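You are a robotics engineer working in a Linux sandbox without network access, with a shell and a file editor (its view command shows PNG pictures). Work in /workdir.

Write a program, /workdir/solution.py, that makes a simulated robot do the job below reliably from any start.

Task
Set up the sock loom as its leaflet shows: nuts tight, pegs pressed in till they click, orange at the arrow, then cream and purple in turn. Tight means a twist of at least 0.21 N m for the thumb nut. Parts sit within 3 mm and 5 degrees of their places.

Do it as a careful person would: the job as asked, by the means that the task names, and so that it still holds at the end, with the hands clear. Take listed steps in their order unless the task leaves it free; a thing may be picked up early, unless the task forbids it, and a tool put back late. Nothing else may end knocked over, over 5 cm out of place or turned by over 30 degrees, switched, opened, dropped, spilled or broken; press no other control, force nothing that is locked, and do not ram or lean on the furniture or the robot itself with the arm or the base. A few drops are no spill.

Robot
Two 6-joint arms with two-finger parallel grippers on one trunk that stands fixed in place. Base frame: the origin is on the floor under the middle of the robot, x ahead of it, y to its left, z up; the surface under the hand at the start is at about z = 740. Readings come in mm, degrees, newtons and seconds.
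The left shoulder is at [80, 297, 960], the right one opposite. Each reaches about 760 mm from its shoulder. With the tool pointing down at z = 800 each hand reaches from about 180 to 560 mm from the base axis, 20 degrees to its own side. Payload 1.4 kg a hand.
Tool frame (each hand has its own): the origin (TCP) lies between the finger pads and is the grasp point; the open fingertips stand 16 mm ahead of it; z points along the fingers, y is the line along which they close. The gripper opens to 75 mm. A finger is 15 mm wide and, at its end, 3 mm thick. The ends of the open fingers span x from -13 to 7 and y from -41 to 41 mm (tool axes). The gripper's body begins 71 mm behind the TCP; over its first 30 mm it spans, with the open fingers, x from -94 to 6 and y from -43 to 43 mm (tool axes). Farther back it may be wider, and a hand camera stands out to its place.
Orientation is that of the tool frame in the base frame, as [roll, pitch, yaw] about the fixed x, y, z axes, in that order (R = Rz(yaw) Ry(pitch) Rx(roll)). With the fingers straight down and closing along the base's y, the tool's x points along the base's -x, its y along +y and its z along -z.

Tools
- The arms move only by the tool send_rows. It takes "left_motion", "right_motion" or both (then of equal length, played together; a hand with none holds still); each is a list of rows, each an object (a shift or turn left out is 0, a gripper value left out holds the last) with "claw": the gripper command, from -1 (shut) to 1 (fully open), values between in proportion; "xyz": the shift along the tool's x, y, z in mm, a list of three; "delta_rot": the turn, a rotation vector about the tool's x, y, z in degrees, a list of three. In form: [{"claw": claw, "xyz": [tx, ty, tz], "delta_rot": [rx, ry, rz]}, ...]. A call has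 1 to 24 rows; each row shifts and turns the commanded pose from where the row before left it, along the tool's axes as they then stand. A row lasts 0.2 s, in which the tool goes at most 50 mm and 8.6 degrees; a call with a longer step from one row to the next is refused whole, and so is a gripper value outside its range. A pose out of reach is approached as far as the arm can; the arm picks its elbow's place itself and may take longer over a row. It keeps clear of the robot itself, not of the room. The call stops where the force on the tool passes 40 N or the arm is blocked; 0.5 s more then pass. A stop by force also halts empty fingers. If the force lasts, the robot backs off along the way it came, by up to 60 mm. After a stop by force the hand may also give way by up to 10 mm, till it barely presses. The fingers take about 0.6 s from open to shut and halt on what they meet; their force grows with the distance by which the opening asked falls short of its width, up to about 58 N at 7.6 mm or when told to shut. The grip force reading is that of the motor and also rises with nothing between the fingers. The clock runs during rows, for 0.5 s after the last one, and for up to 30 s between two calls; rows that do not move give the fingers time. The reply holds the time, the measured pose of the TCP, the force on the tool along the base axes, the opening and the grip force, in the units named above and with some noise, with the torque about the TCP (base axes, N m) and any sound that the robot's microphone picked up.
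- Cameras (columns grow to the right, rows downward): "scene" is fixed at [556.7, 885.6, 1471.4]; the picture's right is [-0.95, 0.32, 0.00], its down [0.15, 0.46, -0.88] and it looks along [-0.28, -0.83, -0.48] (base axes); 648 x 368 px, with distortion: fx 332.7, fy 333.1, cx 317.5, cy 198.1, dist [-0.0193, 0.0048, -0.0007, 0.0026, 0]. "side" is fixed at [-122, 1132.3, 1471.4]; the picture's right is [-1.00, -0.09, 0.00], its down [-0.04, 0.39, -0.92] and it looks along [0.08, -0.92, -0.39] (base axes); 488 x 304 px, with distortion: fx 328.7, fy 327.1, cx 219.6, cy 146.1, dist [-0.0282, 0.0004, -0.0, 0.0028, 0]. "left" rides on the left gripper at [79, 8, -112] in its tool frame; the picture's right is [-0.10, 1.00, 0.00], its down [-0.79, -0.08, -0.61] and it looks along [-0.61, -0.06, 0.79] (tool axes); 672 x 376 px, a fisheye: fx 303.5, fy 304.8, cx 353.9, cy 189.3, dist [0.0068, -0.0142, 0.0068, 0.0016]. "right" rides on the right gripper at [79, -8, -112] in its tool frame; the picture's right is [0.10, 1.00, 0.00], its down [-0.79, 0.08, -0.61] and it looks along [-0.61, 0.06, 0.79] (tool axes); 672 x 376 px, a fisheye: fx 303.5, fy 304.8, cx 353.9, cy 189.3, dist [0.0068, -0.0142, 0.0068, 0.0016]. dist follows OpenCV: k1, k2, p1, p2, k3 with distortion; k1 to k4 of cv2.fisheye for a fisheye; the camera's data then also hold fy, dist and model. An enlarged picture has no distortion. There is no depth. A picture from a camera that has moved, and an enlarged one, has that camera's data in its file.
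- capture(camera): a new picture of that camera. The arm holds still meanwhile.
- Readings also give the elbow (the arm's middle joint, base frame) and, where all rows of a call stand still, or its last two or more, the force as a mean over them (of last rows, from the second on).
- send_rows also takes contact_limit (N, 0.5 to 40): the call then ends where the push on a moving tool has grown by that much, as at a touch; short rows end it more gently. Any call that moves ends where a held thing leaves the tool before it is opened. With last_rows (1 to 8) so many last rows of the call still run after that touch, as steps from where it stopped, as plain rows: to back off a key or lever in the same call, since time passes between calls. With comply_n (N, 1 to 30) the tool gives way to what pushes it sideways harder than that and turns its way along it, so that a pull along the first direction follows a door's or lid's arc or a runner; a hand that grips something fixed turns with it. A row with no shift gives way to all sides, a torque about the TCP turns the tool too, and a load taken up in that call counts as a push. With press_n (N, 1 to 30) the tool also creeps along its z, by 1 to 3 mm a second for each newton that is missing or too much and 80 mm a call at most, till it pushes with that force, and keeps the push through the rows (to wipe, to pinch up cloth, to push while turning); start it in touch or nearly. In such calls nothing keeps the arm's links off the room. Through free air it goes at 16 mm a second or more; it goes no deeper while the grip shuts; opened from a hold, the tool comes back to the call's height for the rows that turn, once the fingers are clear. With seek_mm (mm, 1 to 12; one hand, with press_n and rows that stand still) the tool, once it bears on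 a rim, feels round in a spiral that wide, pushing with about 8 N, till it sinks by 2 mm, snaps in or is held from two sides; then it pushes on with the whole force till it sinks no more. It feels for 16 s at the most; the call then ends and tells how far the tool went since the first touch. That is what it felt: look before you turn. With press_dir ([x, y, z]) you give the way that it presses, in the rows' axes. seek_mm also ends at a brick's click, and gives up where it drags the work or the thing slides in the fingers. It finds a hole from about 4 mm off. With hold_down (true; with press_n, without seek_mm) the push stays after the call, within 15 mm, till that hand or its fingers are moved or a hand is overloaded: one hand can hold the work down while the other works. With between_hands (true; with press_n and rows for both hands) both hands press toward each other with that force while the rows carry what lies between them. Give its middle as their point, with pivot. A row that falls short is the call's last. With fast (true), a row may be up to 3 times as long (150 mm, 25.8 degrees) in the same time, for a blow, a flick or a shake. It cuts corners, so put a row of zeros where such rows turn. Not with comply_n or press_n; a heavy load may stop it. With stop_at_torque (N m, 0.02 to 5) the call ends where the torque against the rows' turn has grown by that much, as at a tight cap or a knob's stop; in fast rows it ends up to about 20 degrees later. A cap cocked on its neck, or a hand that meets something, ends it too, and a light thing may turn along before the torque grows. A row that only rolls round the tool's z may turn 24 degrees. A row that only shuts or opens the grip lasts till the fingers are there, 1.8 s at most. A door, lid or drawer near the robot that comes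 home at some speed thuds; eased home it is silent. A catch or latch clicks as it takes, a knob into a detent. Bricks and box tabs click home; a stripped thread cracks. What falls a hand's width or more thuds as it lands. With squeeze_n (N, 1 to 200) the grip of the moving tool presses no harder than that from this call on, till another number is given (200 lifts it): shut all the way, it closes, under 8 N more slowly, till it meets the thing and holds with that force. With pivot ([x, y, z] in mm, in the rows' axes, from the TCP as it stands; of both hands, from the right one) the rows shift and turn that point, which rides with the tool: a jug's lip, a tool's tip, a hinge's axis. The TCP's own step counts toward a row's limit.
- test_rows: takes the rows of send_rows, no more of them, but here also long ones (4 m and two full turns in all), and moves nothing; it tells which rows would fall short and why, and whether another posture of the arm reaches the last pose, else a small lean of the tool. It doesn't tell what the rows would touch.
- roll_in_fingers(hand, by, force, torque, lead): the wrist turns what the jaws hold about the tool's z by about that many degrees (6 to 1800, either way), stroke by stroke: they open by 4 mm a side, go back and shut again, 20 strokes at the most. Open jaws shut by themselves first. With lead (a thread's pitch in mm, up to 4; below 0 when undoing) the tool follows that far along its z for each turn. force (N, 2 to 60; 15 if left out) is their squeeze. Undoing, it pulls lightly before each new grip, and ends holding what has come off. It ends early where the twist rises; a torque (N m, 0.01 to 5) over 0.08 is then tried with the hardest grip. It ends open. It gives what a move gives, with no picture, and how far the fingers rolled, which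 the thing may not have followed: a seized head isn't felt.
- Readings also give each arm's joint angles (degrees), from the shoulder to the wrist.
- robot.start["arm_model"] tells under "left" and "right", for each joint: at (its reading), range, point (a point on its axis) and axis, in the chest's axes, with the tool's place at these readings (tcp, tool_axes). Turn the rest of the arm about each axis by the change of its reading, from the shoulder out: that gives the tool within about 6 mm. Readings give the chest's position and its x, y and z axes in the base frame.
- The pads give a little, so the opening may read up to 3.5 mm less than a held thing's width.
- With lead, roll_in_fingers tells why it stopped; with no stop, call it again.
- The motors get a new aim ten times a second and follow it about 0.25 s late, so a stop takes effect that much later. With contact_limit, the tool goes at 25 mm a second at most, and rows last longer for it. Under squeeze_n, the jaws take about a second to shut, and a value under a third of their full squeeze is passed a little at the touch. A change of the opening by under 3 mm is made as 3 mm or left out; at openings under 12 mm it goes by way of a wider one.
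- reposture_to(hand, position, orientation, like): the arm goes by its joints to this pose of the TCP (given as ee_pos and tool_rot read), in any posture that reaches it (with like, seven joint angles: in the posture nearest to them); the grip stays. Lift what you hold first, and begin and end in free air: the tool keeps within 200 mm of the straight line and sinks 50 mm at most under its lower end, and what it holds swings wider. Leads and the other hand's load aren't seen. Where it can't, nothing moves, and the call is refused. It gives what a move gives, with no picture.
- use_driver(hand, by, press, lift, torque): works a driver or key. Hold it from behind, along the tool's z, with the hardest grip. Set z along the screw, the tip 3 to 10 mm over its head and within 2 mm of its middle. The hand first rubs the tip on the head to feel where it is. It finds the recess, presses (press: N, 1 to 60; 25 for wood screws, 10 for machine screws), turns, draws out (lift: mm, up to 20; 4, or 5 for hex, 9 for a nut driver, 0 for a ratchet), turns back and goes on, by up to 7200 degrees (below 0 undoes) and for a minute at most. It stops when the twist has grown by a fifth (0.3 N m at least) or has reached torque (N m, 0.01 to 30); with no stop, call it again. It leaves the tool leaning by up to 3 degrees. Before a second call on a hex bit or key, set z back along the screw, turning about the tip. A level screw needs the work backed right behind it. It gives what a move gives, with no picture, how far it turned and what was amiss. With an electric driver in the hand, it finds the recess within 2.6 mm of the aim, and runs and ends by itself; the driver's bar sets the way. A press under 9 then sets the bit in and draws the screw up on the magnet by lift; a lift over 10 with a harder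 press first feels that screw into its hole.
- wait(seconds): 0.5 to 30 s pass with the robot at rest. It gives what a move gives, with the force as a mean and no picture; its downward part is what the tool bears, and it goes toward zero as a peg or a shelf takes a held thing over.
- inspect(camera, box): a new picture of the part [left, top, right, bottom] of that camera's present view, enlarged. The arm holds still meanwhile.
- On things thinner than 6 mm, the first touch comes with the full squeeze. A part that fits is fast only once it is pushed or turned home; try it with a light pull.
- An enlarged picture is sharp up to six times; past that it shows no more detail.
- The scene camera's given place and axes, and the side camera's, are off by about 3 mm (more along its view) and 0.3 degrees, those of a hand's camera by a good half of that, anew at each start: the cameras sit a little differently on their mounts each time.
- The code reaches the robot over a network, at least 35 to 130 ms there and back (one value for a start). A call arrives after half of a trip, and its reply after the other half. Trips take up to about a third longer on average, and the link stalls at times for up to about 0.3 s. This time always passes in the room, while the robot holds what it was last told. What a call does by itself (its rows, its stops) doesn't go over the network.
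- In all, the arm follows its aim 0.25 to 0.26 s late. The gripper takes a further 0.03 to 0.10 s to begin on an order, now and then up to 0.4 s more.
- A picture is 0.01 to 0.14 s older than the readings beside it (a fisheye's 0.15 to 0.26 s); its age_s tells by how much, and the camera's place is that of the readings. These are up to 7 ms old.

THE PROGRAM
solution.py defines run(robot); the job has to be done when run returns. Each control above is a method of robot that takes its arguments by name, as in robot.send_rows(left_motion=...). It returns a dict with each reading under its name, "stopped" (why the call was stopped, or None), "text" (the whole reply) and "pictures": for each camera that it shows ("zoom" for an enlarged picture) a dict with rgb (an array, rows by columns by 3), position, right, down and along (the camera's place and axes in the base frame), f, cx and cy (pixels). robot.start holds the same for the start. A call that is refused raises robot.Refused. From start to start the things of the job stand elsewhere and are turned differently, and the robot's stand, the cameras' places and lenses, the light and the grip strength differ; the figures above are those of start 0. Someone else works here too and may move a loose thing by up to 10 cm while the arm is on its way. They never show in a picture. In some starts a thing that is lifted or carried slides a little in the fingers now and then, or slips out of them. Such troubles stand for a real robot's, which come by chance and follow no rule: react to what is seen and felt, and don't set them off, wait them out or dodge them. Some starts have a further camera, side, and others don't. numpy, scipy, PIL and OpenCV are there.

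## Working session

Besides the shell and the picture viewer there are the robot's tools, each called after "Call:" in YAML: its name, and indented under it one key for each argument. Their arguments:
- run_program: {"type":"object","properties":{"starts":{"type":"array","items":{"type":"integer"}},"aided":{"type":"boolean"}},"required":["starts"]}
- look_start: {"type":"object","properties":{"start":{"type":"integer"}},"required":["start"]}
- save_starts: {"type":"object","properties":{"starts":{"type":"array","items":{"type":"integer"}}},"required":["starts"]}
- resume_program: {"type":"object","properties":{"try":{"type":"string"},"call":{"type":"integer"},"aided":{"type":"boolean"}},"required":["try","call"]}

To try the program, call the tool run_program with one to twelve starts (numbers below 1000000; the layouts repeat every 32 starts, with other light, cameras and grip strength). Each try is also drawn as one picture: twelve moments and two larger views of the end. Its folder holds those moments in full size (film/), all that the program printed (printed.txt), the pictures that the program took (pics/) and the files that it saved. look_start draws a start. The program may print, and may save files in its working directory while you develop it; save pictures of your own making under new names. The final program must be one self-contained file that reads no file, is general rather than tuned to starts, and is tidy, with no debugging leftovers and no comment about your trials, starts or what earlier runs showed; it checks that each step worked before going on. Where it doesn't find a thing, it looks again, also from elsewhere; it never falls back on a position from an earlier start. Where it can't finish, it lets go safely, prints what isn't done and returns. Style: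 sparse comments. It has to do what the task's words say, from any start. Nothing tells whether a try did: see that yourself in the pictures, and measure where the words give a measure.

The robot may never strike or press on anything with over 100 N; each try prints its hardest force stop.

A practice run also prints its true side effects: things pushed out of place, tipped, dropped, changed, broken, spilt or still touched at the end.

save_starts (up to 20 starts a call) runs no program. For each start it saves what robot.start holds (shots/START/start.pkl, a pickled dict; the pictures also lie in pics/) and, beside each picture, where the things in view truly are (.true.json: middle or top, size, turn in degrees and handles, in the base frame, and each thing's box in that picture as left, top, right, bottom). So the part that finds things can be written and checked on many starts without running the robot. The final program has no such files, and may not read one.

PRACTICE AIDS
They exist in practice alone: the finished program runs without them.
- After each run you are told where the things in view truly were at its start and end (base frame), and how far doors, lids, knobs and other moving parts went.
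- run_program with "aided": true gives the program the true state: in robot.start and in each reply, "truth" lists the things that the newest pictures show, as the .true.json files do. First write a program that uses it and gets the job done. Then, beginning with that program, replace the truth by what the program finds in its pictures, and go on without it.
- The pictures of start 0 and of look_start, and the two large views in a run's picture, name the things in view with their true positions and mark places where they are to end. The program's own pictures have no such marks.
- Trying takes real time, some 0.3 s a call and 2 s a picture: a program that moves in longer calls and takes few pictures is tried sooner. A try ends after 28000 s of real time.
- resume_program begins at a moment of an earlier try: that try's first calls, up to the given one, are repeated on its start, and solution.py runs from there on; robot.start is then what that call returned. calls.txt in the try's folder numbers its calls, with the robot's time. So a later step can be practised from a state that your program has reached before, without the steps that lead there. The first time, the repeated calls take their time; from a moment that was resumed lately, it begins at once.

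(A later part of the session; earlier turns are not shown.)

```bash
cd /workdir && sed -n 300,332p src/g_job.py; cat src/e_arm.py
```

```text
    def lay(self):
        arm = self.arm
        cost, p, R, lying = self.best_rest(arm, arm.held, self.grasp)
        if not np.isfinite(cost):
            raise Trouble('there is no room to lay it down')
        turn = logm(arm.held.R @ lying.R.T)
        path = np.array([p + R @ (lying.foot() - lying.moved(lying.p, expm(turn * t) @ lying.R).foot()) for t in np.linspace(1, 0, 10)])
        arm.travel(arm.joints(path[0] + 20 * UP, R))
        self.observe()
        arm.line(path[0] + 8 * UP, R, step=6)
        if norm(turn) > 0.03:
            arm.grip(0, 8)
        arm.line(path[0] + UP, R, step=2.5)
        arm.follow(arm.joints(path + 0.7 * UP, np.broadcast_to(R, (len(path), 3, 3))))
        self.things.append(lying.carried(*arm.pose()))
        self.release(self.grasp.opening)
        self.observe()

    def swipe(self, goal):
        arm = self.arm
        path, R, out, gain = plan_swipe(arm, goal)
        arm.travel(arm.joints(path[0] + 7 * out + 16 * UP, R))
        self.observe()
        arm.grip(0, 5)
        arm.line(path[0] + 7 * out + UP, R, step=3)
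        arm.settle(path[0] + 7 * out, R, PEG_PAD, tol=1.0, tries=2)
        path = np.vstack([path[0] + 3 * out, path])
        ahead = np.outer(np.linspace(0, 3, len(path)).clip(0, 1), arm.strain(arm.held.foot(), -0.6 * out))
        arm.follow(arm.joints(path, np.broadcast_to(R, (len(path), 3, 3))), ahead)
        arm.settle(path[-1], R, PEG_PAD, tol=1.2, tries=2)
        arm.line(path[-1] + 5 * out, R, step=3)
        arm.grip(0)
        arm.held = arm.held.swung(gain)
# ---------------------------------------------------------------- arms

BAND = np.array([0.45, 1.2, 1.05, 0.9, 1.0, 0.8])
LAG = np.array([0.42, 0.07, 0.05, 0.06, 0.17, 0.12])
STIFFNESS = np.array([80.0, 80, 80, 10, 10, 10])
JITTER = np.array([0.1, 0.13, 0.13, 0.13, 0.15, 0.15])
SLOP = np.array([0.07, 0.05, 0.05, 0.08, 0.12, 0.15])
SUBSETS = np.array([[k >> j & 1 for j in range(6)] for k in range(1, 64)], bool)
WIDE = (170, 20, 540, 300)
CLEAR_FIT = 0.7
PARK = np.array([-25.0, -8, 100, 72, 90, 0])


def to_rows(p, R, goals):
    """Rows through the goal poses, and where they end; the robot rounds rows, so each makes up for the one before."""
    rows = []
    for goal_p, goal_R in zip(*goals):
        shift, turn = np.round((goal_p - p) @ R, 1), np.round(np.degrees(logm(R.T @ goal_R)), 2)
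        p, R = p + R @ shift, R @ expm(np.radians(turn))
        rows.append({'xyz': shift.tolist(), 'delta_rot': turn.tolist()})
    return rows, (p, R)


class Arm:
    """One arm: learns its own errors from pictures, and leads each joint's command by its friction band."""

    def __init__(self, robot, hand, things, backdrop):
        self.robot, self.hand, self.things, self.backdrop = robot, hand, things, backdrop
        self.errors, self.cov = np.zeros(len(ERROR_SD)), np.diag(ERROR_SD ** 2)
        self.slop = np.zeros(6)
        self.edge = np.array([-BAND, BAND]) * (1 + LAG)
        self.mount = camera_mount(hand)
        self.cmd, self.held, self.heard, self.tint = None, None, '', np.zeros(2)
        self.daring = 0.0
        self.read(robot.start, True)

    def listen(self, reply):
        self.heard += ' '.join(line for line in reply['text'].split('\n') if 'heard' in line)
        return reply

    def read(self, reply, halted=False):
        h = self.hand
        q = ik(h, np.array(reply[h + '_ee_pos']), Rotation.from_euler('xyz', reply[h + '_tool_rot'], degrees=True).as_matrix())
        coarse = np.delete(np.array(reply[h + '_joint angles'], float), 2)
        self.motor = q if np.all(np.abs(q - coarse) < 0.5) else coarse
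        if halted:
            self.cmd, self.aim = self.motor, fk(h, self.motor)
        self.q = self.motor + LAG * np.clip(self.motor - self.cmd, -BAND, BAND)
        self.opening, self.twist, self.clock = reply[h + '_width'], reply[h + '_torque'][2], reply['time_s']
        self.listen(reply)

    def pose(self, q=None):
        return true_pose(self.hand, (self.q if q is None else q) + self.slop, self.errors)

    def joints(self, p, R):
        q = np.broadcast_to(self.q, np.shape(p)[:-1] + (6,))
        for _ in range(5):
            (true_p, true_R), (read_p, read_R) = self.pose(q), fk(self.hand, q)
            turn = read_R @ np.swapaxes(true_R, -1, -2)
            q = ik(self.hand, read_p + apply(turn, p - true_p), turn @ R)
        return q

    def base(self):
        return foot(self.hand) + self.errors[ORIGIN] - LOOM_GUESS

    def margin(self, q):
        return np.minimum((q - Q_LO) * [1, 1, 0.5, 1, 1, 1], Q_HI - q).min(-1)

    def clearance(self, p, R, opening=None):
        P = place(p, R, hand_points(self.opening if opening is None else opening))
        trunk = box_gap(P - self.base() + foot(self.hand), TRUNK)
        return np.min([box_gap(P, GROUND), self.backdrop.gap(P) - 2, trunk - 4, bead_gap(P, self.things)], 0).min(-1)

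    def leeway(self, q, opening):
        """How far the hand, as the joints read it, is from where the robot shuns its own plate."""
        p, R = fk(self.hand, q)
        gap, near = np.full(len(q), 40.0), p[:, 0] < 350
        P = place(p[near], R[near], hand_points(np.broadcast_to(opening, len(q))[near]))
        gap[near] = box_gap(P, TRUNK + [0, 9, -12, 12, 12]).min(-1)
        return gap

    def load_clearance(self, p, R):
        if self.held is None:
            return np.full(np.shape(p)[:-1], np.inf)
        spheres = self.held.beads()
        P = place(p, R, spheres[:, :3])
        return (np.min([box_gap(P, GROUND), self.backdrop.gap(P), bead_gap(P, self.things)], 0) - spheres[:, 3]).min(-1)

    # -- moving

    def sync(self):
        """Makes the commanded pose the measured one, unless the robot refuses that."""
        p, R = fk(self.hand, self.motor)
        angles = Rotation.from_matrix(R).as_euler('xyz', degrees=True)
        with contextlib.suppress(self.robot.Refused):
            reply = self.robot.reposture_to(hand=self.hand, position=p.tolist(), orientation=angles.tolist())
            self.cmd, self.aim = self.motor, (p, R)
            self.read(reply)

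    def play(self, commands, rest=3, claw=None, learn=False, slack=7, **options):
        commands = np.vstack([self.cmd, commands])
        fine, before = [], self.q
        for a, b in zip(commands, commands[1:]):
            P, R = fk(self.hand, np.linspace(a, b, 9))
            shift, turn = norm(np.diff(P, axis=0), axis=1), np.degrees(norm(logm(R[1:] @ R[:-1].transpose(0, 2, 1)), axis=1))
            pace = max(8 * shift.max() / (30 if self.held else 42), turn.max(), np.abs(b - a).max() / 12)
            fine += list(np.linspace(a, b, int(pace) + 2)[1:])
        fine = np.array(fine + [commands[-1]] * rest)
        for part in np.split(fine, range(24, len(fine), 24)):
            rows, aim = to_rows(*self.aim, fk(self.hand, part))
            if claw is not None:
                rows[0]['claw'], claw = float(np.clip(claw / 37.5 - 1, -1, 1)), None
            reply = self.robot.send_rows(**{self.hand + '_motion': rows}, **options)
            self.cmd, self.aim = part[-1], aim
            self.read(reply, bool(reply['stopped']))
            if reply['stopped'] or 'out of reach' in reply['text']:
                self.sync()
                raise Trouble(reply['stopped'] or 'the pose is out of reach')
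        lead, moved = self.cmd - self.q, self.q - before
        if np.abs(lead).max() > slack:
            self.sync()
            raise Trouble('the arm fell short of its aim')
        for edge, way in zip(self.edge, (-1, 1)):
            free = (moved * way > 0.25) & (lead * way > 0.4 * BAND) & (lead * way < 2 * BAND)
            edge += 0.3 * learn * free * (lead - edge)

    def follow(self, path, strain=0.0, **options):
        lead, last, commands = np.clip(self.cmd - self.q, *1.3 * self.edge), self.q, []
        for q, extra in zip(path, np.broadcast_to(strain, np.shape(path))):
            moving = np.abs(q - last) > 0.15
            lead = np.where(moving, np.where(q > last, self.edge[1], self.edge[0]), lead)
            last = np.where(moving, q, last)
            commands.append(np.clip(last + lead + extra, Q_LO - [0, 0, 3, 0, 0, 0], Q_HI))
        self.play(commands, learn=not np.any(strain), **options)

    def line(self, p, R=None, step=15, **options):
        p0, R0 = self.pose()
        turn = np.zeros(3) if R is None else logm(R0.T @ R)
        count = int(max(norm(p - p0) / step, np.degrees(norm(turn)) / 6)) + 1
        t = np.arange(1, count + 1)[:, None] / count
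        self.follow(self.joints(p0 + (p - p0) * t, R0 @ expm(turn * t)), **options)

    def raised(self, q, height):
        p, R = self.pose(q)
        up = self.joints(p + height * UP, R)
        return up if self.margin(up) > 0 else q - np.array([0, 1, 0, -0.4, 0, 0]) * height / 7

    def travel(self, goal, **options):
        """Goes to these joint angles on the lowest way that keeps the hand and its load clear."""
        def room(path):
            p, R = self.pose(path)
            return np.min([self.clearance(p, R), self.load_clearance(p, R), self.leeway(path, self.opening) + 6], 0)

        best, t = None, np.linspace(0, 1, 16)[:, None]
        ends = np.minimum(room(np.array([self.q, goal])), 14)
        for first, second in ((0, 0), (25, 0), (0, 25), (25, 25), (60, 25), (25, 60), (60, 60), (110, 110), (170, 170)):
            way = [self.q, self.raised(self.q, first), self.raised(goal, second), goal]
            path = np.vstack([a + (b - a) * t for a, b in zip(way, way[1:])])
            wanted = np.minimum(14, (ends - 2 + 0.8 * norm(path[:, None] - [self.q, goal], axis=2)).min(1))
            spare = (room(path) - wanted).min()
            if best is None or spare > best[0]:
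                best = spare, [q for q, used in zip(way[1:], (first, second, True)) if used]
            if spare > 0:
                break
        self.follow(best[1], **options)

    def miss(self, p, R, point):
        now_p, now_R = self.pose()
        return np.r_[p + R @ point - now_p - now_R @ point, np.degrees(logm(R @ now_R.T))]

    def settle(self, p, R, point=np.zeros(3), tol=0.8, weights=(1, 1, 1, 0.4, 0.4, 0.4), tries=6):
        """Nudges as few joints as will do until the tool's point is within tol of its goal."""
        weights = np.array(weights, float)
        for _ in range(tries):
            miss = self.miss(p, R, point) * weights
            if norm(miss[:3]) < tol and norm(miss[3:]) < 1.5 * tol:
                break
            P, A = self.pose(self.q + 0.1 * np.eye(7, 6, -1))
            P = P + A @ point
            J = np.hstack([P[1:] - P[0], np.degrees(logm(A[1:] @ A[0].T))]).T * 10 * weights[:, None]
            B = J * SUBSETS[:, None]
            back = B.transpose(0, 2, 1)
            steps = apply(np.linalg.inv(back @ B + 0.01 * np.eye(6)), back @ miss)
            lead = self.cmd - self.q
            taut = lead * np.sign(steps) > 0.55 * BAND
            scatter = ((B * (JITTER * np.where(taut, 1.0, 1.5))[:, None]) ** 2).sum((1, 2))
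            cost = ((miss - steps @ J.T) ** 2).sum(1) + scatter
            k = cost.argmin()
            if cost[k] > miss @ miss:
                break
            edge = np.where(steps[k] > 0, self.edge[1], self.edge[0])
            edge = np.where(taut[k], np.where(np.abs(steps[k]) < 0.6, lead, (lead + edge) / 2), edge).clip(*1.3 * self.edge)
            count = int(np.abs(J @ steps[k])[:3].max() / 6) + 1
            t = np.arange(1, count + 1)[:, None] / count
            self.play(np.where(SUBSETS[k], self.q + edge + steps[k] * t, self.cmd), rest=2, learn=True)
        return self.miss(p, R, point)

    def strain(self, point, force, torque=np.zeros(3)):
        """How far the commands must lead the joints for the tool's point to bear this force and torque."""
        p, R, pivots, axes, _ = chain(self.hand, self.motor)
        moments = [a @ (np.cross(p + R @ point - at, force) / 1000 + torque) for at, a in zip(pivots, axes)]
        return np.degrees(np.array(moments) / STIFFNESS)

    def push(self, point, force, sway=0.0):
        """Presses the tool's point down, if asked with a torque that goes once round to rock what it holds."""
        def with_friction(lead):
            return lead + np.clip(lead / 0.5, -1, 1) * BAND

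        torques = rot('z', np.arange(0, 361, 45)) @ [sway, 0, 0] if sway else []
        rocking = [with_friction(self.strain(point, np.zeros(3), torque)) for torque in torques] + [np.zeros(6)]
        self.play(self.motor + with_friction(self.strain(point, -force * UP)) + rocking, rest=2, slack=40)

    def rise(self, height, step=6):
        self.line(self.pose()[0] + height * UP, step=step)

    def grip(self, opening, squeeze=200):
        self.play([self.cmd], rest=1, claw=opening, squeeze_n=squeeze)

    def draws_out(self):
        """Lifts the held thing off the loom by stages. The loom lies loose: where it comes along, the hand goes back down."""
        for _ in range(6):
            if self.tip()[2] > (RAIL_Z if self.held.kind == 'peg' else STUD_Z) - 3:
                break
            before, (p, R) = self.look(), self.pose()
            P = self.tip() * [1, 1, 0] + np.stack(grid(range(-50, 51), range(-50, 51), [RAIL_Z]), -1)
            P = P[over_loom(P, 4) & before.sees(P) & ~hidden(before, P, [self.held.carried(p, R)], 5)]
            with contextlib.suppress(Trouble):
                self.line(p + 8 * UP, R, step=2)
            old, new = (cv2.GaussianBlur(view.slopes(), (0, 0), 2) for view in (before, self.picture(WIDE)))
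            misfit = [np.abs(sample(new, before.project(P - z * UP)) - sample(old, before.project(P))).sum() for z in range(12)]
            if np.argmin(misfit) < 3:
                self.line(p, R, step=2)
                return False
        self.rise(18, step=3)
        return True

    def tip(self):
        p, R = self.pose()
        return p + R @ self.held.foot()

    def upright(self, R):
        """The orientation nearest to R in which the held thing's axis is vertical."""
        axis = R @ self.held.R[:, 2]
        return expm(unit(np.cross(axis, UP) + 1e-9) * np.arccos(min(axis[2], 1.0))) @ R

    # -- looking

    def picture(self, box):
        reply = self.listen(self.robot.inspect(camera=self.hand, box=[int(v) for v in box]))
        return View(reply['pictures']['zoom'], self.mount, self.opening)

    def look(self):
        view = self.picture(WIDE)
        self.locate(view)
        self.tint = view.balance(self.tint)
        return view

    def zoom(self, points, pad=12):
        """An enlarged view of these points of the scene, placed as the last look placed the arm."""
        p, R = self.pose()
        lens = self.robot.start['pictures'][self.hand]
        X = ((points - p) @ R - self.mount[0]) @ self.mount[1]
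        off = norm(X[:, :2], axis=1, keepdims=True) + 1e-9
        uv = X[:, :2] / off * np.arctan2(off, X[:, 2:]) * lens['f'] + [lens['cx'], lens['cy']]
        half = np.maximum(np.ptp(uv, axis=0) / 2 + pad * lens['f'] / X[:, 2].min(), (50, 40))
        middle = (uv.min(0) + uv.max(0)) / 2
        box = np.clip(np.r_[middle - half, middle + half], 0, lens['rgb'].shape[1::-1] * 2)
        view = self.picture(box.astype(int))
        view.pos, view.axes = p + R @ self.mount[0], R @ self.mount[1]
        view.balance(self.tint)
        return view

    def measure(self, swings=(0,), depth_sd=0.2, view=None):
        """Finds how the held thing lies in the fingers, trying it swung by these angles about the closing line."""
        (p, R), held = self.pose(), self.held
        guesses = [held]
        if len(swings) > 1 and held.kind == 'peg':
            guesses += [held.moved(held.p, expm(np.cross(held.R[:, 2], [0, side, 0])) @ held.R) for side in (-0.12, 0.12)]
        elif len(swings) > 1:
            guesses += [held.moved(held.p - drop * R[2] * [1, 0, 1], held.R) for drop in (4, 8)]
        guesses = [guess.swung(swing).carried(p, R) for swing in swings for guess in guesses]
        view = view or self.zoom(np.vstack([guess.beads()[:, :3] for guess in guesses]), 14)
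        sight = unit(held.p - self.mount[0])
        shifts = R @ (2 * np.eye(3) + (depth_sd - 2) * np.outer(sight, sight))
        turns = R * ((4, 12, 4) if held.kind == 'peg' else (2, 4, 2))
        fits = [trace(view, guess, shifts, turns, (5, 3, 1.5, 0.8, 0.5, 0.4)) for guess in guesses]
        found = max(fits, key=lambda t: t.score - 0.1 * norm(t.R[:, 2] - R @ held.R[:, 2]))
        if found.score > CLEAR_FIT:
            self.held = found.within(p, R)
        return found.score

    def locate(self, view):
        """Places the view by the kit's holes and corrects the arm's errors with it (iterated Kalman update)."""
        count = len(self.errors)
        prior = np.r_[self.errors, np.zeros(6)]
        cov = np.diag(np.r_[np.zeros(count), SLOP ** 2])
        cov[:count, :count] = self.cov + np.diag(BOARD_DRIFT ** 2)

        def linearise(x):
            X = x + 0.01 * np.eye(count + 7, count + 6, -1)
            p, R = true_pose(self.hand, self.q + X[:, count:], X[:, :count])
            pos, axes = p + R @ self.mount[0], R @ self.mount[1]
            view.pos, view.axes = pos[0], axes[0]
            return np.hstack([pos[1:] - pos[0], logm(axes[1:] @ axes[0].T)]).T / 0.01

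        G, x = linearise(prior), prior
        spots, post = dark_spots(view), G @ cov @ G.T
        score, pairs = match_holes(view, 2 * post, spots)
        if len(spots) >= 5 and 2 * len(pairs) < len(spots):
            shoved = cov + np.diag(np.r_[40 * BOARD_DRIFT, np.zeros(6)] ** 2)
            other = match_holes(view, G @ shoved @ G.T, spots)
            if other[0] > score + 15 and len(other[1]) >= 5:
                cov, (score, pairs) = shoved, other
        seen, holes = np.array(pairs if score > 12 else [], int).reshape(-1, 2).T
        for reach in (0, 0, 0, 0, 4, 2.5, 1.2, 0.8):
            J, r = hole_misfit(view, spots[seen, :2], HOLES[holes])
            Je, re = edge_misfit(view, post, reach) if reach else (J[:0], r[:0])
            C, d, step = G @ cov @ G.T, G @ (x - prior), np.zeros(6)
            for width in (2 * reach, reach, reach / 2, 0):
                weight = 1 / (1 + ((re - Je @ step) / max(width, 0.6)) ** 2) ** 2
                A, b = J.T @ J + Je.T * weight @ Je, J.T @ r + Je.T * weight @ re
                pull = np.linalg.solve(np.eye(6) + A @ C, b + A @ d)
                step = C @ pull - d
            x, gain = prior + cov @ G.T @ pull, np.linalg.solve(np.eye(6) + A @ C, A)
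            post, shrink = C - C @ gain @ C, cov @ G.T @ gain @ G @ cov
            G = linearise(x)
        view.holes, view.edges, view.cov = len(holes), int(weight.sum()), post
        self.errors, self.slop, self.cov = x[:count], x[count:], (cov - (shrink + shrink.T) / 2)[:count, :count]

    def align_camera(self, views):
        """Finds where the camera sits on its mount from the outline of the open fingers, which all views share."""
        edges = np.median([view.slopes() / (view.slopes() + 0.1) for view in views], 0).astype(np.float32)
        side = np.vstack([np.linspace(a, b, 8)[1:-1] for a, b in zip(FINGER_OUTLINE, FINGER_OUTLINE[1:])]) + [0, self.opening / 2, 0]
        points, view, shift = np.vstack([side, side * [1, -1, 1]]), views[0], np.zeros(3)
        view.pos, view.axes = self.mount
        for step in (1.2, 0.4, 0.12):
            trials = shift + step * np.stack(grid(*[range(-4, 5)] * 3), -1)
            shift = trials[sample(edges, view.project(points - trials[:, None])).mean(1).argmax()]
        self.mount = self.mount[0] + shift, self.mount[1]
        self.errors[AT_TOOL] -= shift

    def viewpoint(self, target, distance, rng):
        yaw, lean, side = grid(np.arange(-135, 136, 15), np.arange(-24, 49, 8), (-30, -15, 0, 15, 30))
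        R = tool(yaw, lean, side)
        sight = unit([-0.3, 0, 1])
        p = target - R @ (self.mount[0] + distance * sight)
        q = self.joints(p, R)
        slant = np.degrees(np.arccos(-(R @ sight)[:, 2]))
        cost = slant + 0.1 * np.abs(q - self.q).max(1) + 0.2 * np.abs(side) + rng.uniform(0, 5, len(q))
        order = [k for k in np.argsort(cost) if self.margin(q[k]) > 4][:150]
        clear = np.nonzero(self.clearance(p[order], R[order]) > 16)[0] if order else []
        return q[order[clear[0]]] if len(clear) else None

    def calibrate(self):
        s = SIDE[self.hand]
        views = []
        for x, y in ((-70, 190), (-70, 110), (-130, 220), (-30, 260), (-130, 120)):
            self.line(np.array([x, s * y, 950.0]), tool(0, 10), step=40)
            views.append(self.look())
            if views[-1].holes >= 7:
                break
        else:
            raise Trouble('the loom is not to be seen')
        for (x, y, z), yaw, lean, side in (((-40, 130, 880), -40, 25, 0), ((-70, 260, 870), 10, 10, 15), ((-10, 240, 870), 60, 30, -10)):
            q = self.joints(np.array([x, s * y, z], float), tool(s * yaw, lean, s * side))
            self.travel(np.clip(q, Q_LO + [0, 0, 15, 3, 3, 3], Q_HI - 3))
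            views.append(self.look())
        self.align_camera(views)
```

```bash
cd /workdir && cat src/f_plan.py
```

```text
# ---------------------------------------------------------------- planning

LEANS = np.arange(-45.0, 66, 5)
PEG_LEANS = np.arange(-5.0, 51, 5)
PEG_PAD = np.array([0.0, 0, 9])
HOVER, HOVER_OPENING = 34.0, 48.0
WALLS = np.array([edge for box in RACKS + RAILS[:1] + [MAT] for edge in list(rim(*box))[::3]
                  if min(floor_at(edge[:3] - 2 * edge[3:] + d * np.cross(UP, edge[3:])) for d in (-12, 12)) == box[4]
                  and floor_at(edge[:3] + 3 * edge[3:]) < box[4] - 10 and on_table(edge[:3], 20)])
Grasp = namedtuple('Grasp', 'p R flush opening width dip by_head cost')


def penalty(value, bad, good):
    return np.where(value < bad, np.inf, 10 * ramp(value, good, bad) ** 2)


def effort(arm, p, R, opening, lifts=(4, 12, 26), stretch=1.3, target=None):
    """The cost of lowering the hand to each of these poses; endless where it is out of reach, blocked or pinches a bystander."""
    cost, gap, opening = np.full(len(p), np.inf), np.full(len(p), np.inf), np.broadcast_to(opening, len(p))
    ok = np.nonzero(norm((p - apply(R, TCP) - arm.base())[:, :2], axis=1) < 620)[0]
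    if len(ok):
        q, high = arm.joints(p[ok], R[ok]), arm.joints(p[ok] + HOVER * UP, R[ok])
        margin = np.minimum(arm.margin(q), arm.margin(high) + 3)
        cost[ok] = np.maximum(penalty(margin, 2, 12), stretch * penalty(q[:, 2] + 2 * arm.daring, 36, 82))
        ok, q, high = (v[np.isfinite(cost[ok])] for v in (ok, q, high))
        gap[ok] = np.minimum(arm.leeway(q, opening[ok]), arm.leeway(high, np.maximum(opening[ok], HOVER_OPENING)))
        ok = ok[opening[ok] < 40]
        bystanders = [t for t in arm.things if t.standing() and t is not target]
        gap[ok] = np.minimum(gap[ok], bead_gap(place(p[ok], R[ok], FINGER[::2] * [1, 0, 1]), bystanders, STUDS[:0]).min(-1))
    for lift in (None,) + lifts:
        ok = np.nonzero(np.isfinite(cost) & (gap > 0.3))[0]
        for k in np.split(ok, range(150, len(ok), 150)) if len(ok) else ():
            found = arm.clearance(p[k] + (lift or 0) * UP, R[k], opening[k]) + arm.daring
            gap[k] = np.minimum(gap[k], 3.5 + 2 * found if lift is None else found)
    return cost + penalty(gap, 0.3, 4.5)


def pad_point(lean, height, shift=0.0):
    """The spot on the pads that lies this high above the fingertips' lowest corner."""
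    x = np.interp(lean, (-45, 0, 45), (-6, -0.5, 1.9)) + shift
    a = np.radians(lean)
    return np.stack([x, 0 * x, 16 - (height - np.where(lean > 0, 6 - x, x + 7) * np.abs(np.sin(a))) / np.cos(a)], -1)


def swing(held):
    """The lean of the tool at which the held peg hangs straight down."""
    return np.degrees(np.arctan2(-held.R[0, 2], -held.R[2, 2]))


def grasps(thing, direct):
    """Ways to take the thing: those from which it can be fitted, or all. It turns flush with the pads as they shut."""
    frame, centre, around, twists = thing.R, thing.p, range(-180, 180, 15), (-35, -20, 0, 20, 35)
    if thing.standing():
        rows = [grid([0], around, [0], PEG_LEANS, [0], (23, 31), [8], [0], [13.3])]
    elif thing.kind == 'peg':
        across = unit(np.cross(thing.R[:, 2], UP))
        frame = np.array([-thing.R[:, 2], across, np.cross(across, thing.R[:, 2])]).T
        rows = [grid([0], (0, 180), [0], LEANS, (-10, 0, 10), (20, 27), (5.8, 4.4), [0], [13.3])]
        if not direct:
            rows += [grid([along], [yaw], twists, LEANS[1::2], (-18, 0, 18), (19, 26, 38), (6, 4.4), [0], [10.5])
                     for along, yaw in ((16, 0), (21, 180))]
            rows += [grid([19.8], (90, -90), (-8, 0, 8), LEANS, [0], (59, 67), (6, 4.4), (-3, 0, 3), [51.2])]
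    elif thing.kind == 'bridge':
        centre = thing.at(0, 0, -6)
        rows = [grid((-6, 4, 14, 24), (0, 180), [0], LEANS, [0], (51, 60), (4.5, 3), [0], [42.6])]
        if not direct:
            rows += [grid((-10, 5, 20, 35, 50), (0, 180), twists, LEANS[1::2], [0], (51, 60, 75), (4.5, 3), [0], [42.6]),
                     grid((-10, 20, 50), (0, 180), twists, LEANS[1::2], (-9, 9), (51, 60, 72), (7, 5.5), [0], [42.6])]
    else:
        centre = thing.at(0, 0, -5)
        rows = [grid([0], around, [0], LEANS[4:-2], [0], (36, 45), [6.5], [0], [26.8])]
    rows = np.hstack(rows)
    skew, opening, width = np.radians(np.abs(rows[2])), rows[5], rows[8]
    along, yaw, twist, lean, side, opening, height, shift, width = rows[:, opening > width / np.cos(skew) + 16 * np.tan(skew) + 4]
    slope = np.abs(np.sin(np.radians(side)))
    R, flush = frame @ tool(yaw + twist, lean, side), frame @ tool(yaw, lean, side * (thing.kind == 'peg'))
    pad = pad_point(lean, height - opening / 2 * slope, shift)
    if thing.standing():
        pad[:] = PEG_PAD
    cost = ((lean - 10) / 25) ** 2 + 0.25 * np.abs(side) + 1.5 * (np.minimum(height.max(), 6) - height).clip(0) + (twist / 12) ** 2
    p = centre + along[:, None] * frame[:, 0] - apply(R, pad)
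    return Grasp(p, R, flush, opening, width, (opening - width) / 2 * slope, width == 13.3, cost + 0.4 * np.abs(shift))


def some(grasp, which):
    return Grasp(*(values[which] for values in grasp))


def apart(grasp, p, R):
    """How unlike the pose each grasp is; 1 is about 10 mm or 10 degrees."""
    return norm(grasp.p - p, axis=-1) / 10 + norm(grasp.R - R, axis=(-2, -1)) * 4


def in_hand(thing, grasp):
    turn = grasp.R @ grasp.flush.T
    middle = grasp.p + grasp.R @ PEG_PAD
    return thing.moved(middle + turn @ (thing.p - middle), turn @ thing.R).within(grasp.p, grasp.R)


def lever(R, head):
    """How far a peg held by its head stands out sideways from the wrist."""
    return norm(apply(R, TCP + head + 74 * UP)[..., :2], axis=-1)


def insertions(arm, holes, head, leans):
    """Costs and yaws, by hole and lean, of pressing in a peg held by its head; a long lever strains the wrist."""
    k, lean, off = grid(range(len(holes)), leans, range(-60, 61, 12))
    hole = np.array(holes)[k.astype(int)]
    yaw = heading(hole - arm.base()) + off
    R = tool(yaw, lean)
    cost = effort(arm, hole - PEG_COLLAR * UP - apply(R, head), R, 25, (0, 14)) + (lever(R, head) / 55) ** 2 + (off / 40) ** 2
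    cost, yaw = (v.reshape(len(holes), len(leans), -1) for v in (cost + penalty(lean, -12, 10), yaw))
    return cost.min(2), np.take_along_axis(yaw, cost.argmin(2)[..., None], 2)[..., 0]


def swipe_costs(costs):
    """Costs by lean where the lean comes from a swipe, and so is some degrees off."""
    padded = np.pad(costs, 1, constant_values=np.inf)
    return costs + 0.5 * np.minimum(np.maximum(padded[:-2], padded[2:]) - np.minimum(costs, 99), 12).clip(0)


def seated(colour, spot):
    if colour == 'brown':
        return Thing('bridge', colour, spot - 14 * UP, rot('z', -90 * np.sign(spot[1])))
    return Thing('nut', colour, spot + 7.5 * UP, np.eye(3)) if colour == 'brass' else peg_in(spot, colour)


def seatings(colour, stud):
    """Poses in which a bridge or nut is set onto a stud. A bridge goes in with its near edge first, which also saves reach."""
    thing = seated(colour, stud)
    if thing.kind == 'bridge':
        return [(thing.p + 1.5 * UP, rot('y', -4) @ thing.R)]
    return [(thing.p, rot('z', yaw)) for yaw in range(0, 360, 30)]


def fitter(arm, colour, places):
    """Gives the function that tells the cost of getting a thing from each grasp into the best of these places."""
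    def rigid(thing, grasp):
        costs = []
        for p, R in (seating for stud in places for seating in seatings(colour, stud)):
            turn = R @ thing.R.T
            costs.append(effort(arm, p + (grasp.p - thing.p) @ turn.T, turn @ grasp.R, grasp.opening, (4, 14)))
        return np.min(costs, 0)

    def swung(thing, grasp):
        way = -thing.R[:, 2] @ grasp.R
        b = np.degrees(np.arctan2(way[:, 0], way[:, 2]))
        as_is = np.interp(b, PEG_LEANS, by_lean.clip(0, 999), 999, 999)
        swiped = (swipe_costs(by_lean) + 4 + (np.abs(b[:, None] - PEG_LEANS) / 50) ** 2).min(1)
        return np.minimum(np.where(as_is < 99, as_is, np.inf), swiped + penalty(np.minimum(b + 100, 112 - b), 0, 30))

    if colour not in PEG_COLOURS:
        return rigid
    by_lean = insertions(arm, places, PEG_PAD, PEG_LEANS)[0].min(0)
    return swung


def strokes(arm, top):
    """The longest run of hand poses in which the arm can turn a nut clockwise, and the pads' spot on it."""
    best, yaws = (0, None, None), heading(top - arm.base()) + np.arange(110, -111, -10)
    for lean in range(0, 41, 5):
        R, pad = tool(yaws, lean), pad_point(lean, 6.5)
        fine = np.r_[False, effort(arm, top - 5 * UP - R @ pad, R, 42, (4,), 0.7) < 6, False]
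        for start, end in np.nonzero(np.diff(fine))[0].reshape(-1, 2):
            merit = min(end - start - 1, 18) * (1 - lean / 70)
            if merit > best[0]:
                best = merit, R[start:end], pad
    return best


def plan_swipe(arm, goal):
    """A path on which a wall swings the lightly held peg towards the goal lean; returns it with the swing it gives."""
    b = swing(arm.held)
    s = np.sign(goal - b)
    k, lean = grid(range(len(WALLS)), np.arange(-60, 66, 5))
    first, last = s * (lean - b), np.maximum(s * (lean - goal), -22)
    k, lean, first, last = (v[(first < 56) & (first > last + 2) & (first > -10)] for v in (k.astype(int), lean, first, last))
    tip, out = WALLS[k, :3] - 8 * UP, WALLS[k, 3:]
    R = tool(heading(-s * out), lean)

    def hand(angle, pick=slice(None)):
        a = np.radians(angle)[:, None]
        off = np.where(a > 0, 4 * np.cos(a), 4 / np.cos(a) - 7 * np.tan(a))
        return tip[pick] + (off - PEG_TIP * np.sin(a)) * out[pick] - PEG_TIP * np.cos(a) * UP - R[pick] @ arm.held.p

    room = np.min([bead_gap(tip + d * out + 0.6 * d * UP, arm.things) for d in (4, 16, 28)], 0)
    cost = penalty(room, 9, 16) + (first.clip(30) - 30) ** 2 / 120 + 0.25 * (last - s * (lean - goal)) + (last.clip(None, 0) / 14) ** 2
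    cost += 3 * (tip[:, 2] < MAT_Z) + norm(tip - arm.pose()[0], axis=1) / 150
    for p in (hand(first) + 7 * out, hand(last), hand((first + last) / 2)):
        ok = np.isfinite(cost)
        cost[ok] += effort(arm, p[ok], R[ok], 26, (0,)) / 2
    if not np.isfinite(cost).any():
        raise Trouble('no wall is in reach to swing the peg against')
    k = cost.argmin()
    angles = np.linspace(first[k], last[k], int((first[k] - last[k]) / 5) + 2)
    return hand(angles, k), R[k], out[k], lean[k] - s * last[k] - b


def resting(held, by_head):
    """An orientation of the tool for laying the thing down, and the thing's pose in the hand once it lies."""
    if held.kind != 'peg':
        return held.R.T, held
    if abs(held.R[1, 2]) > 0.7:
        return tool(0, 20), held
    b = swing(held)
    way = 1 if b < 5 else -1
    lean = b + 90 * way
    if by_head:
        lean = np.clip(15, *sorted((lean, b + 45 * way)))
    return tool(0, lean), held.swung(lean - 90 * way - b)


def rests(arm, held, by_head, opening):
    """Free spots on the mat where the arm can lay down what it holds: costs, hand poses and the thing as it lies."""
    R, held = resting(held, by_head)
    spots = np.hstack([grid(range(-175, -79, 24), range(-216, 217, 27), [MAT_Z]), grid((-150, -100, -50, 0), (-375, 375), [MAT_Z])]).T
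    k, yaw = grid(range(len(spots)), range(0, 360, 20))
    R = rot('z', yaw) @ R
    p = spots[k.astype(int)] - apply(R, held.middle())
    spheres = held.beads()
    P = place(p, R, spheres[:, :3])
    lift = np.maximum(MAT_Z + 0.3 - (P[..., 2] - spheres[:, 3]).min(1), MAT_Z + 0.8 - place(p, R, hand_points(opening))[..., 2].min(1))
    p, P = p + lift[:, None] * UP, P + lift[:, None, None] * UP
    room = (np.minimum(box_gap(P, GROUND[2:]), bead_gap(P, arm.things)) - spheres[:, 3]).min(1)
    room = np.minimum(room, np.minimum(P[..., 0].min(1) - MAT[0], MAT[3] - np.abs(P[..., 1]).max(1)))
    cost = penalty(room, 5, 20) / 2
    ok = np.isfinite(cost)
    cost[ok] += effort(arm, p[ok], R[ok], opening)
    return cost, p, R, held
```

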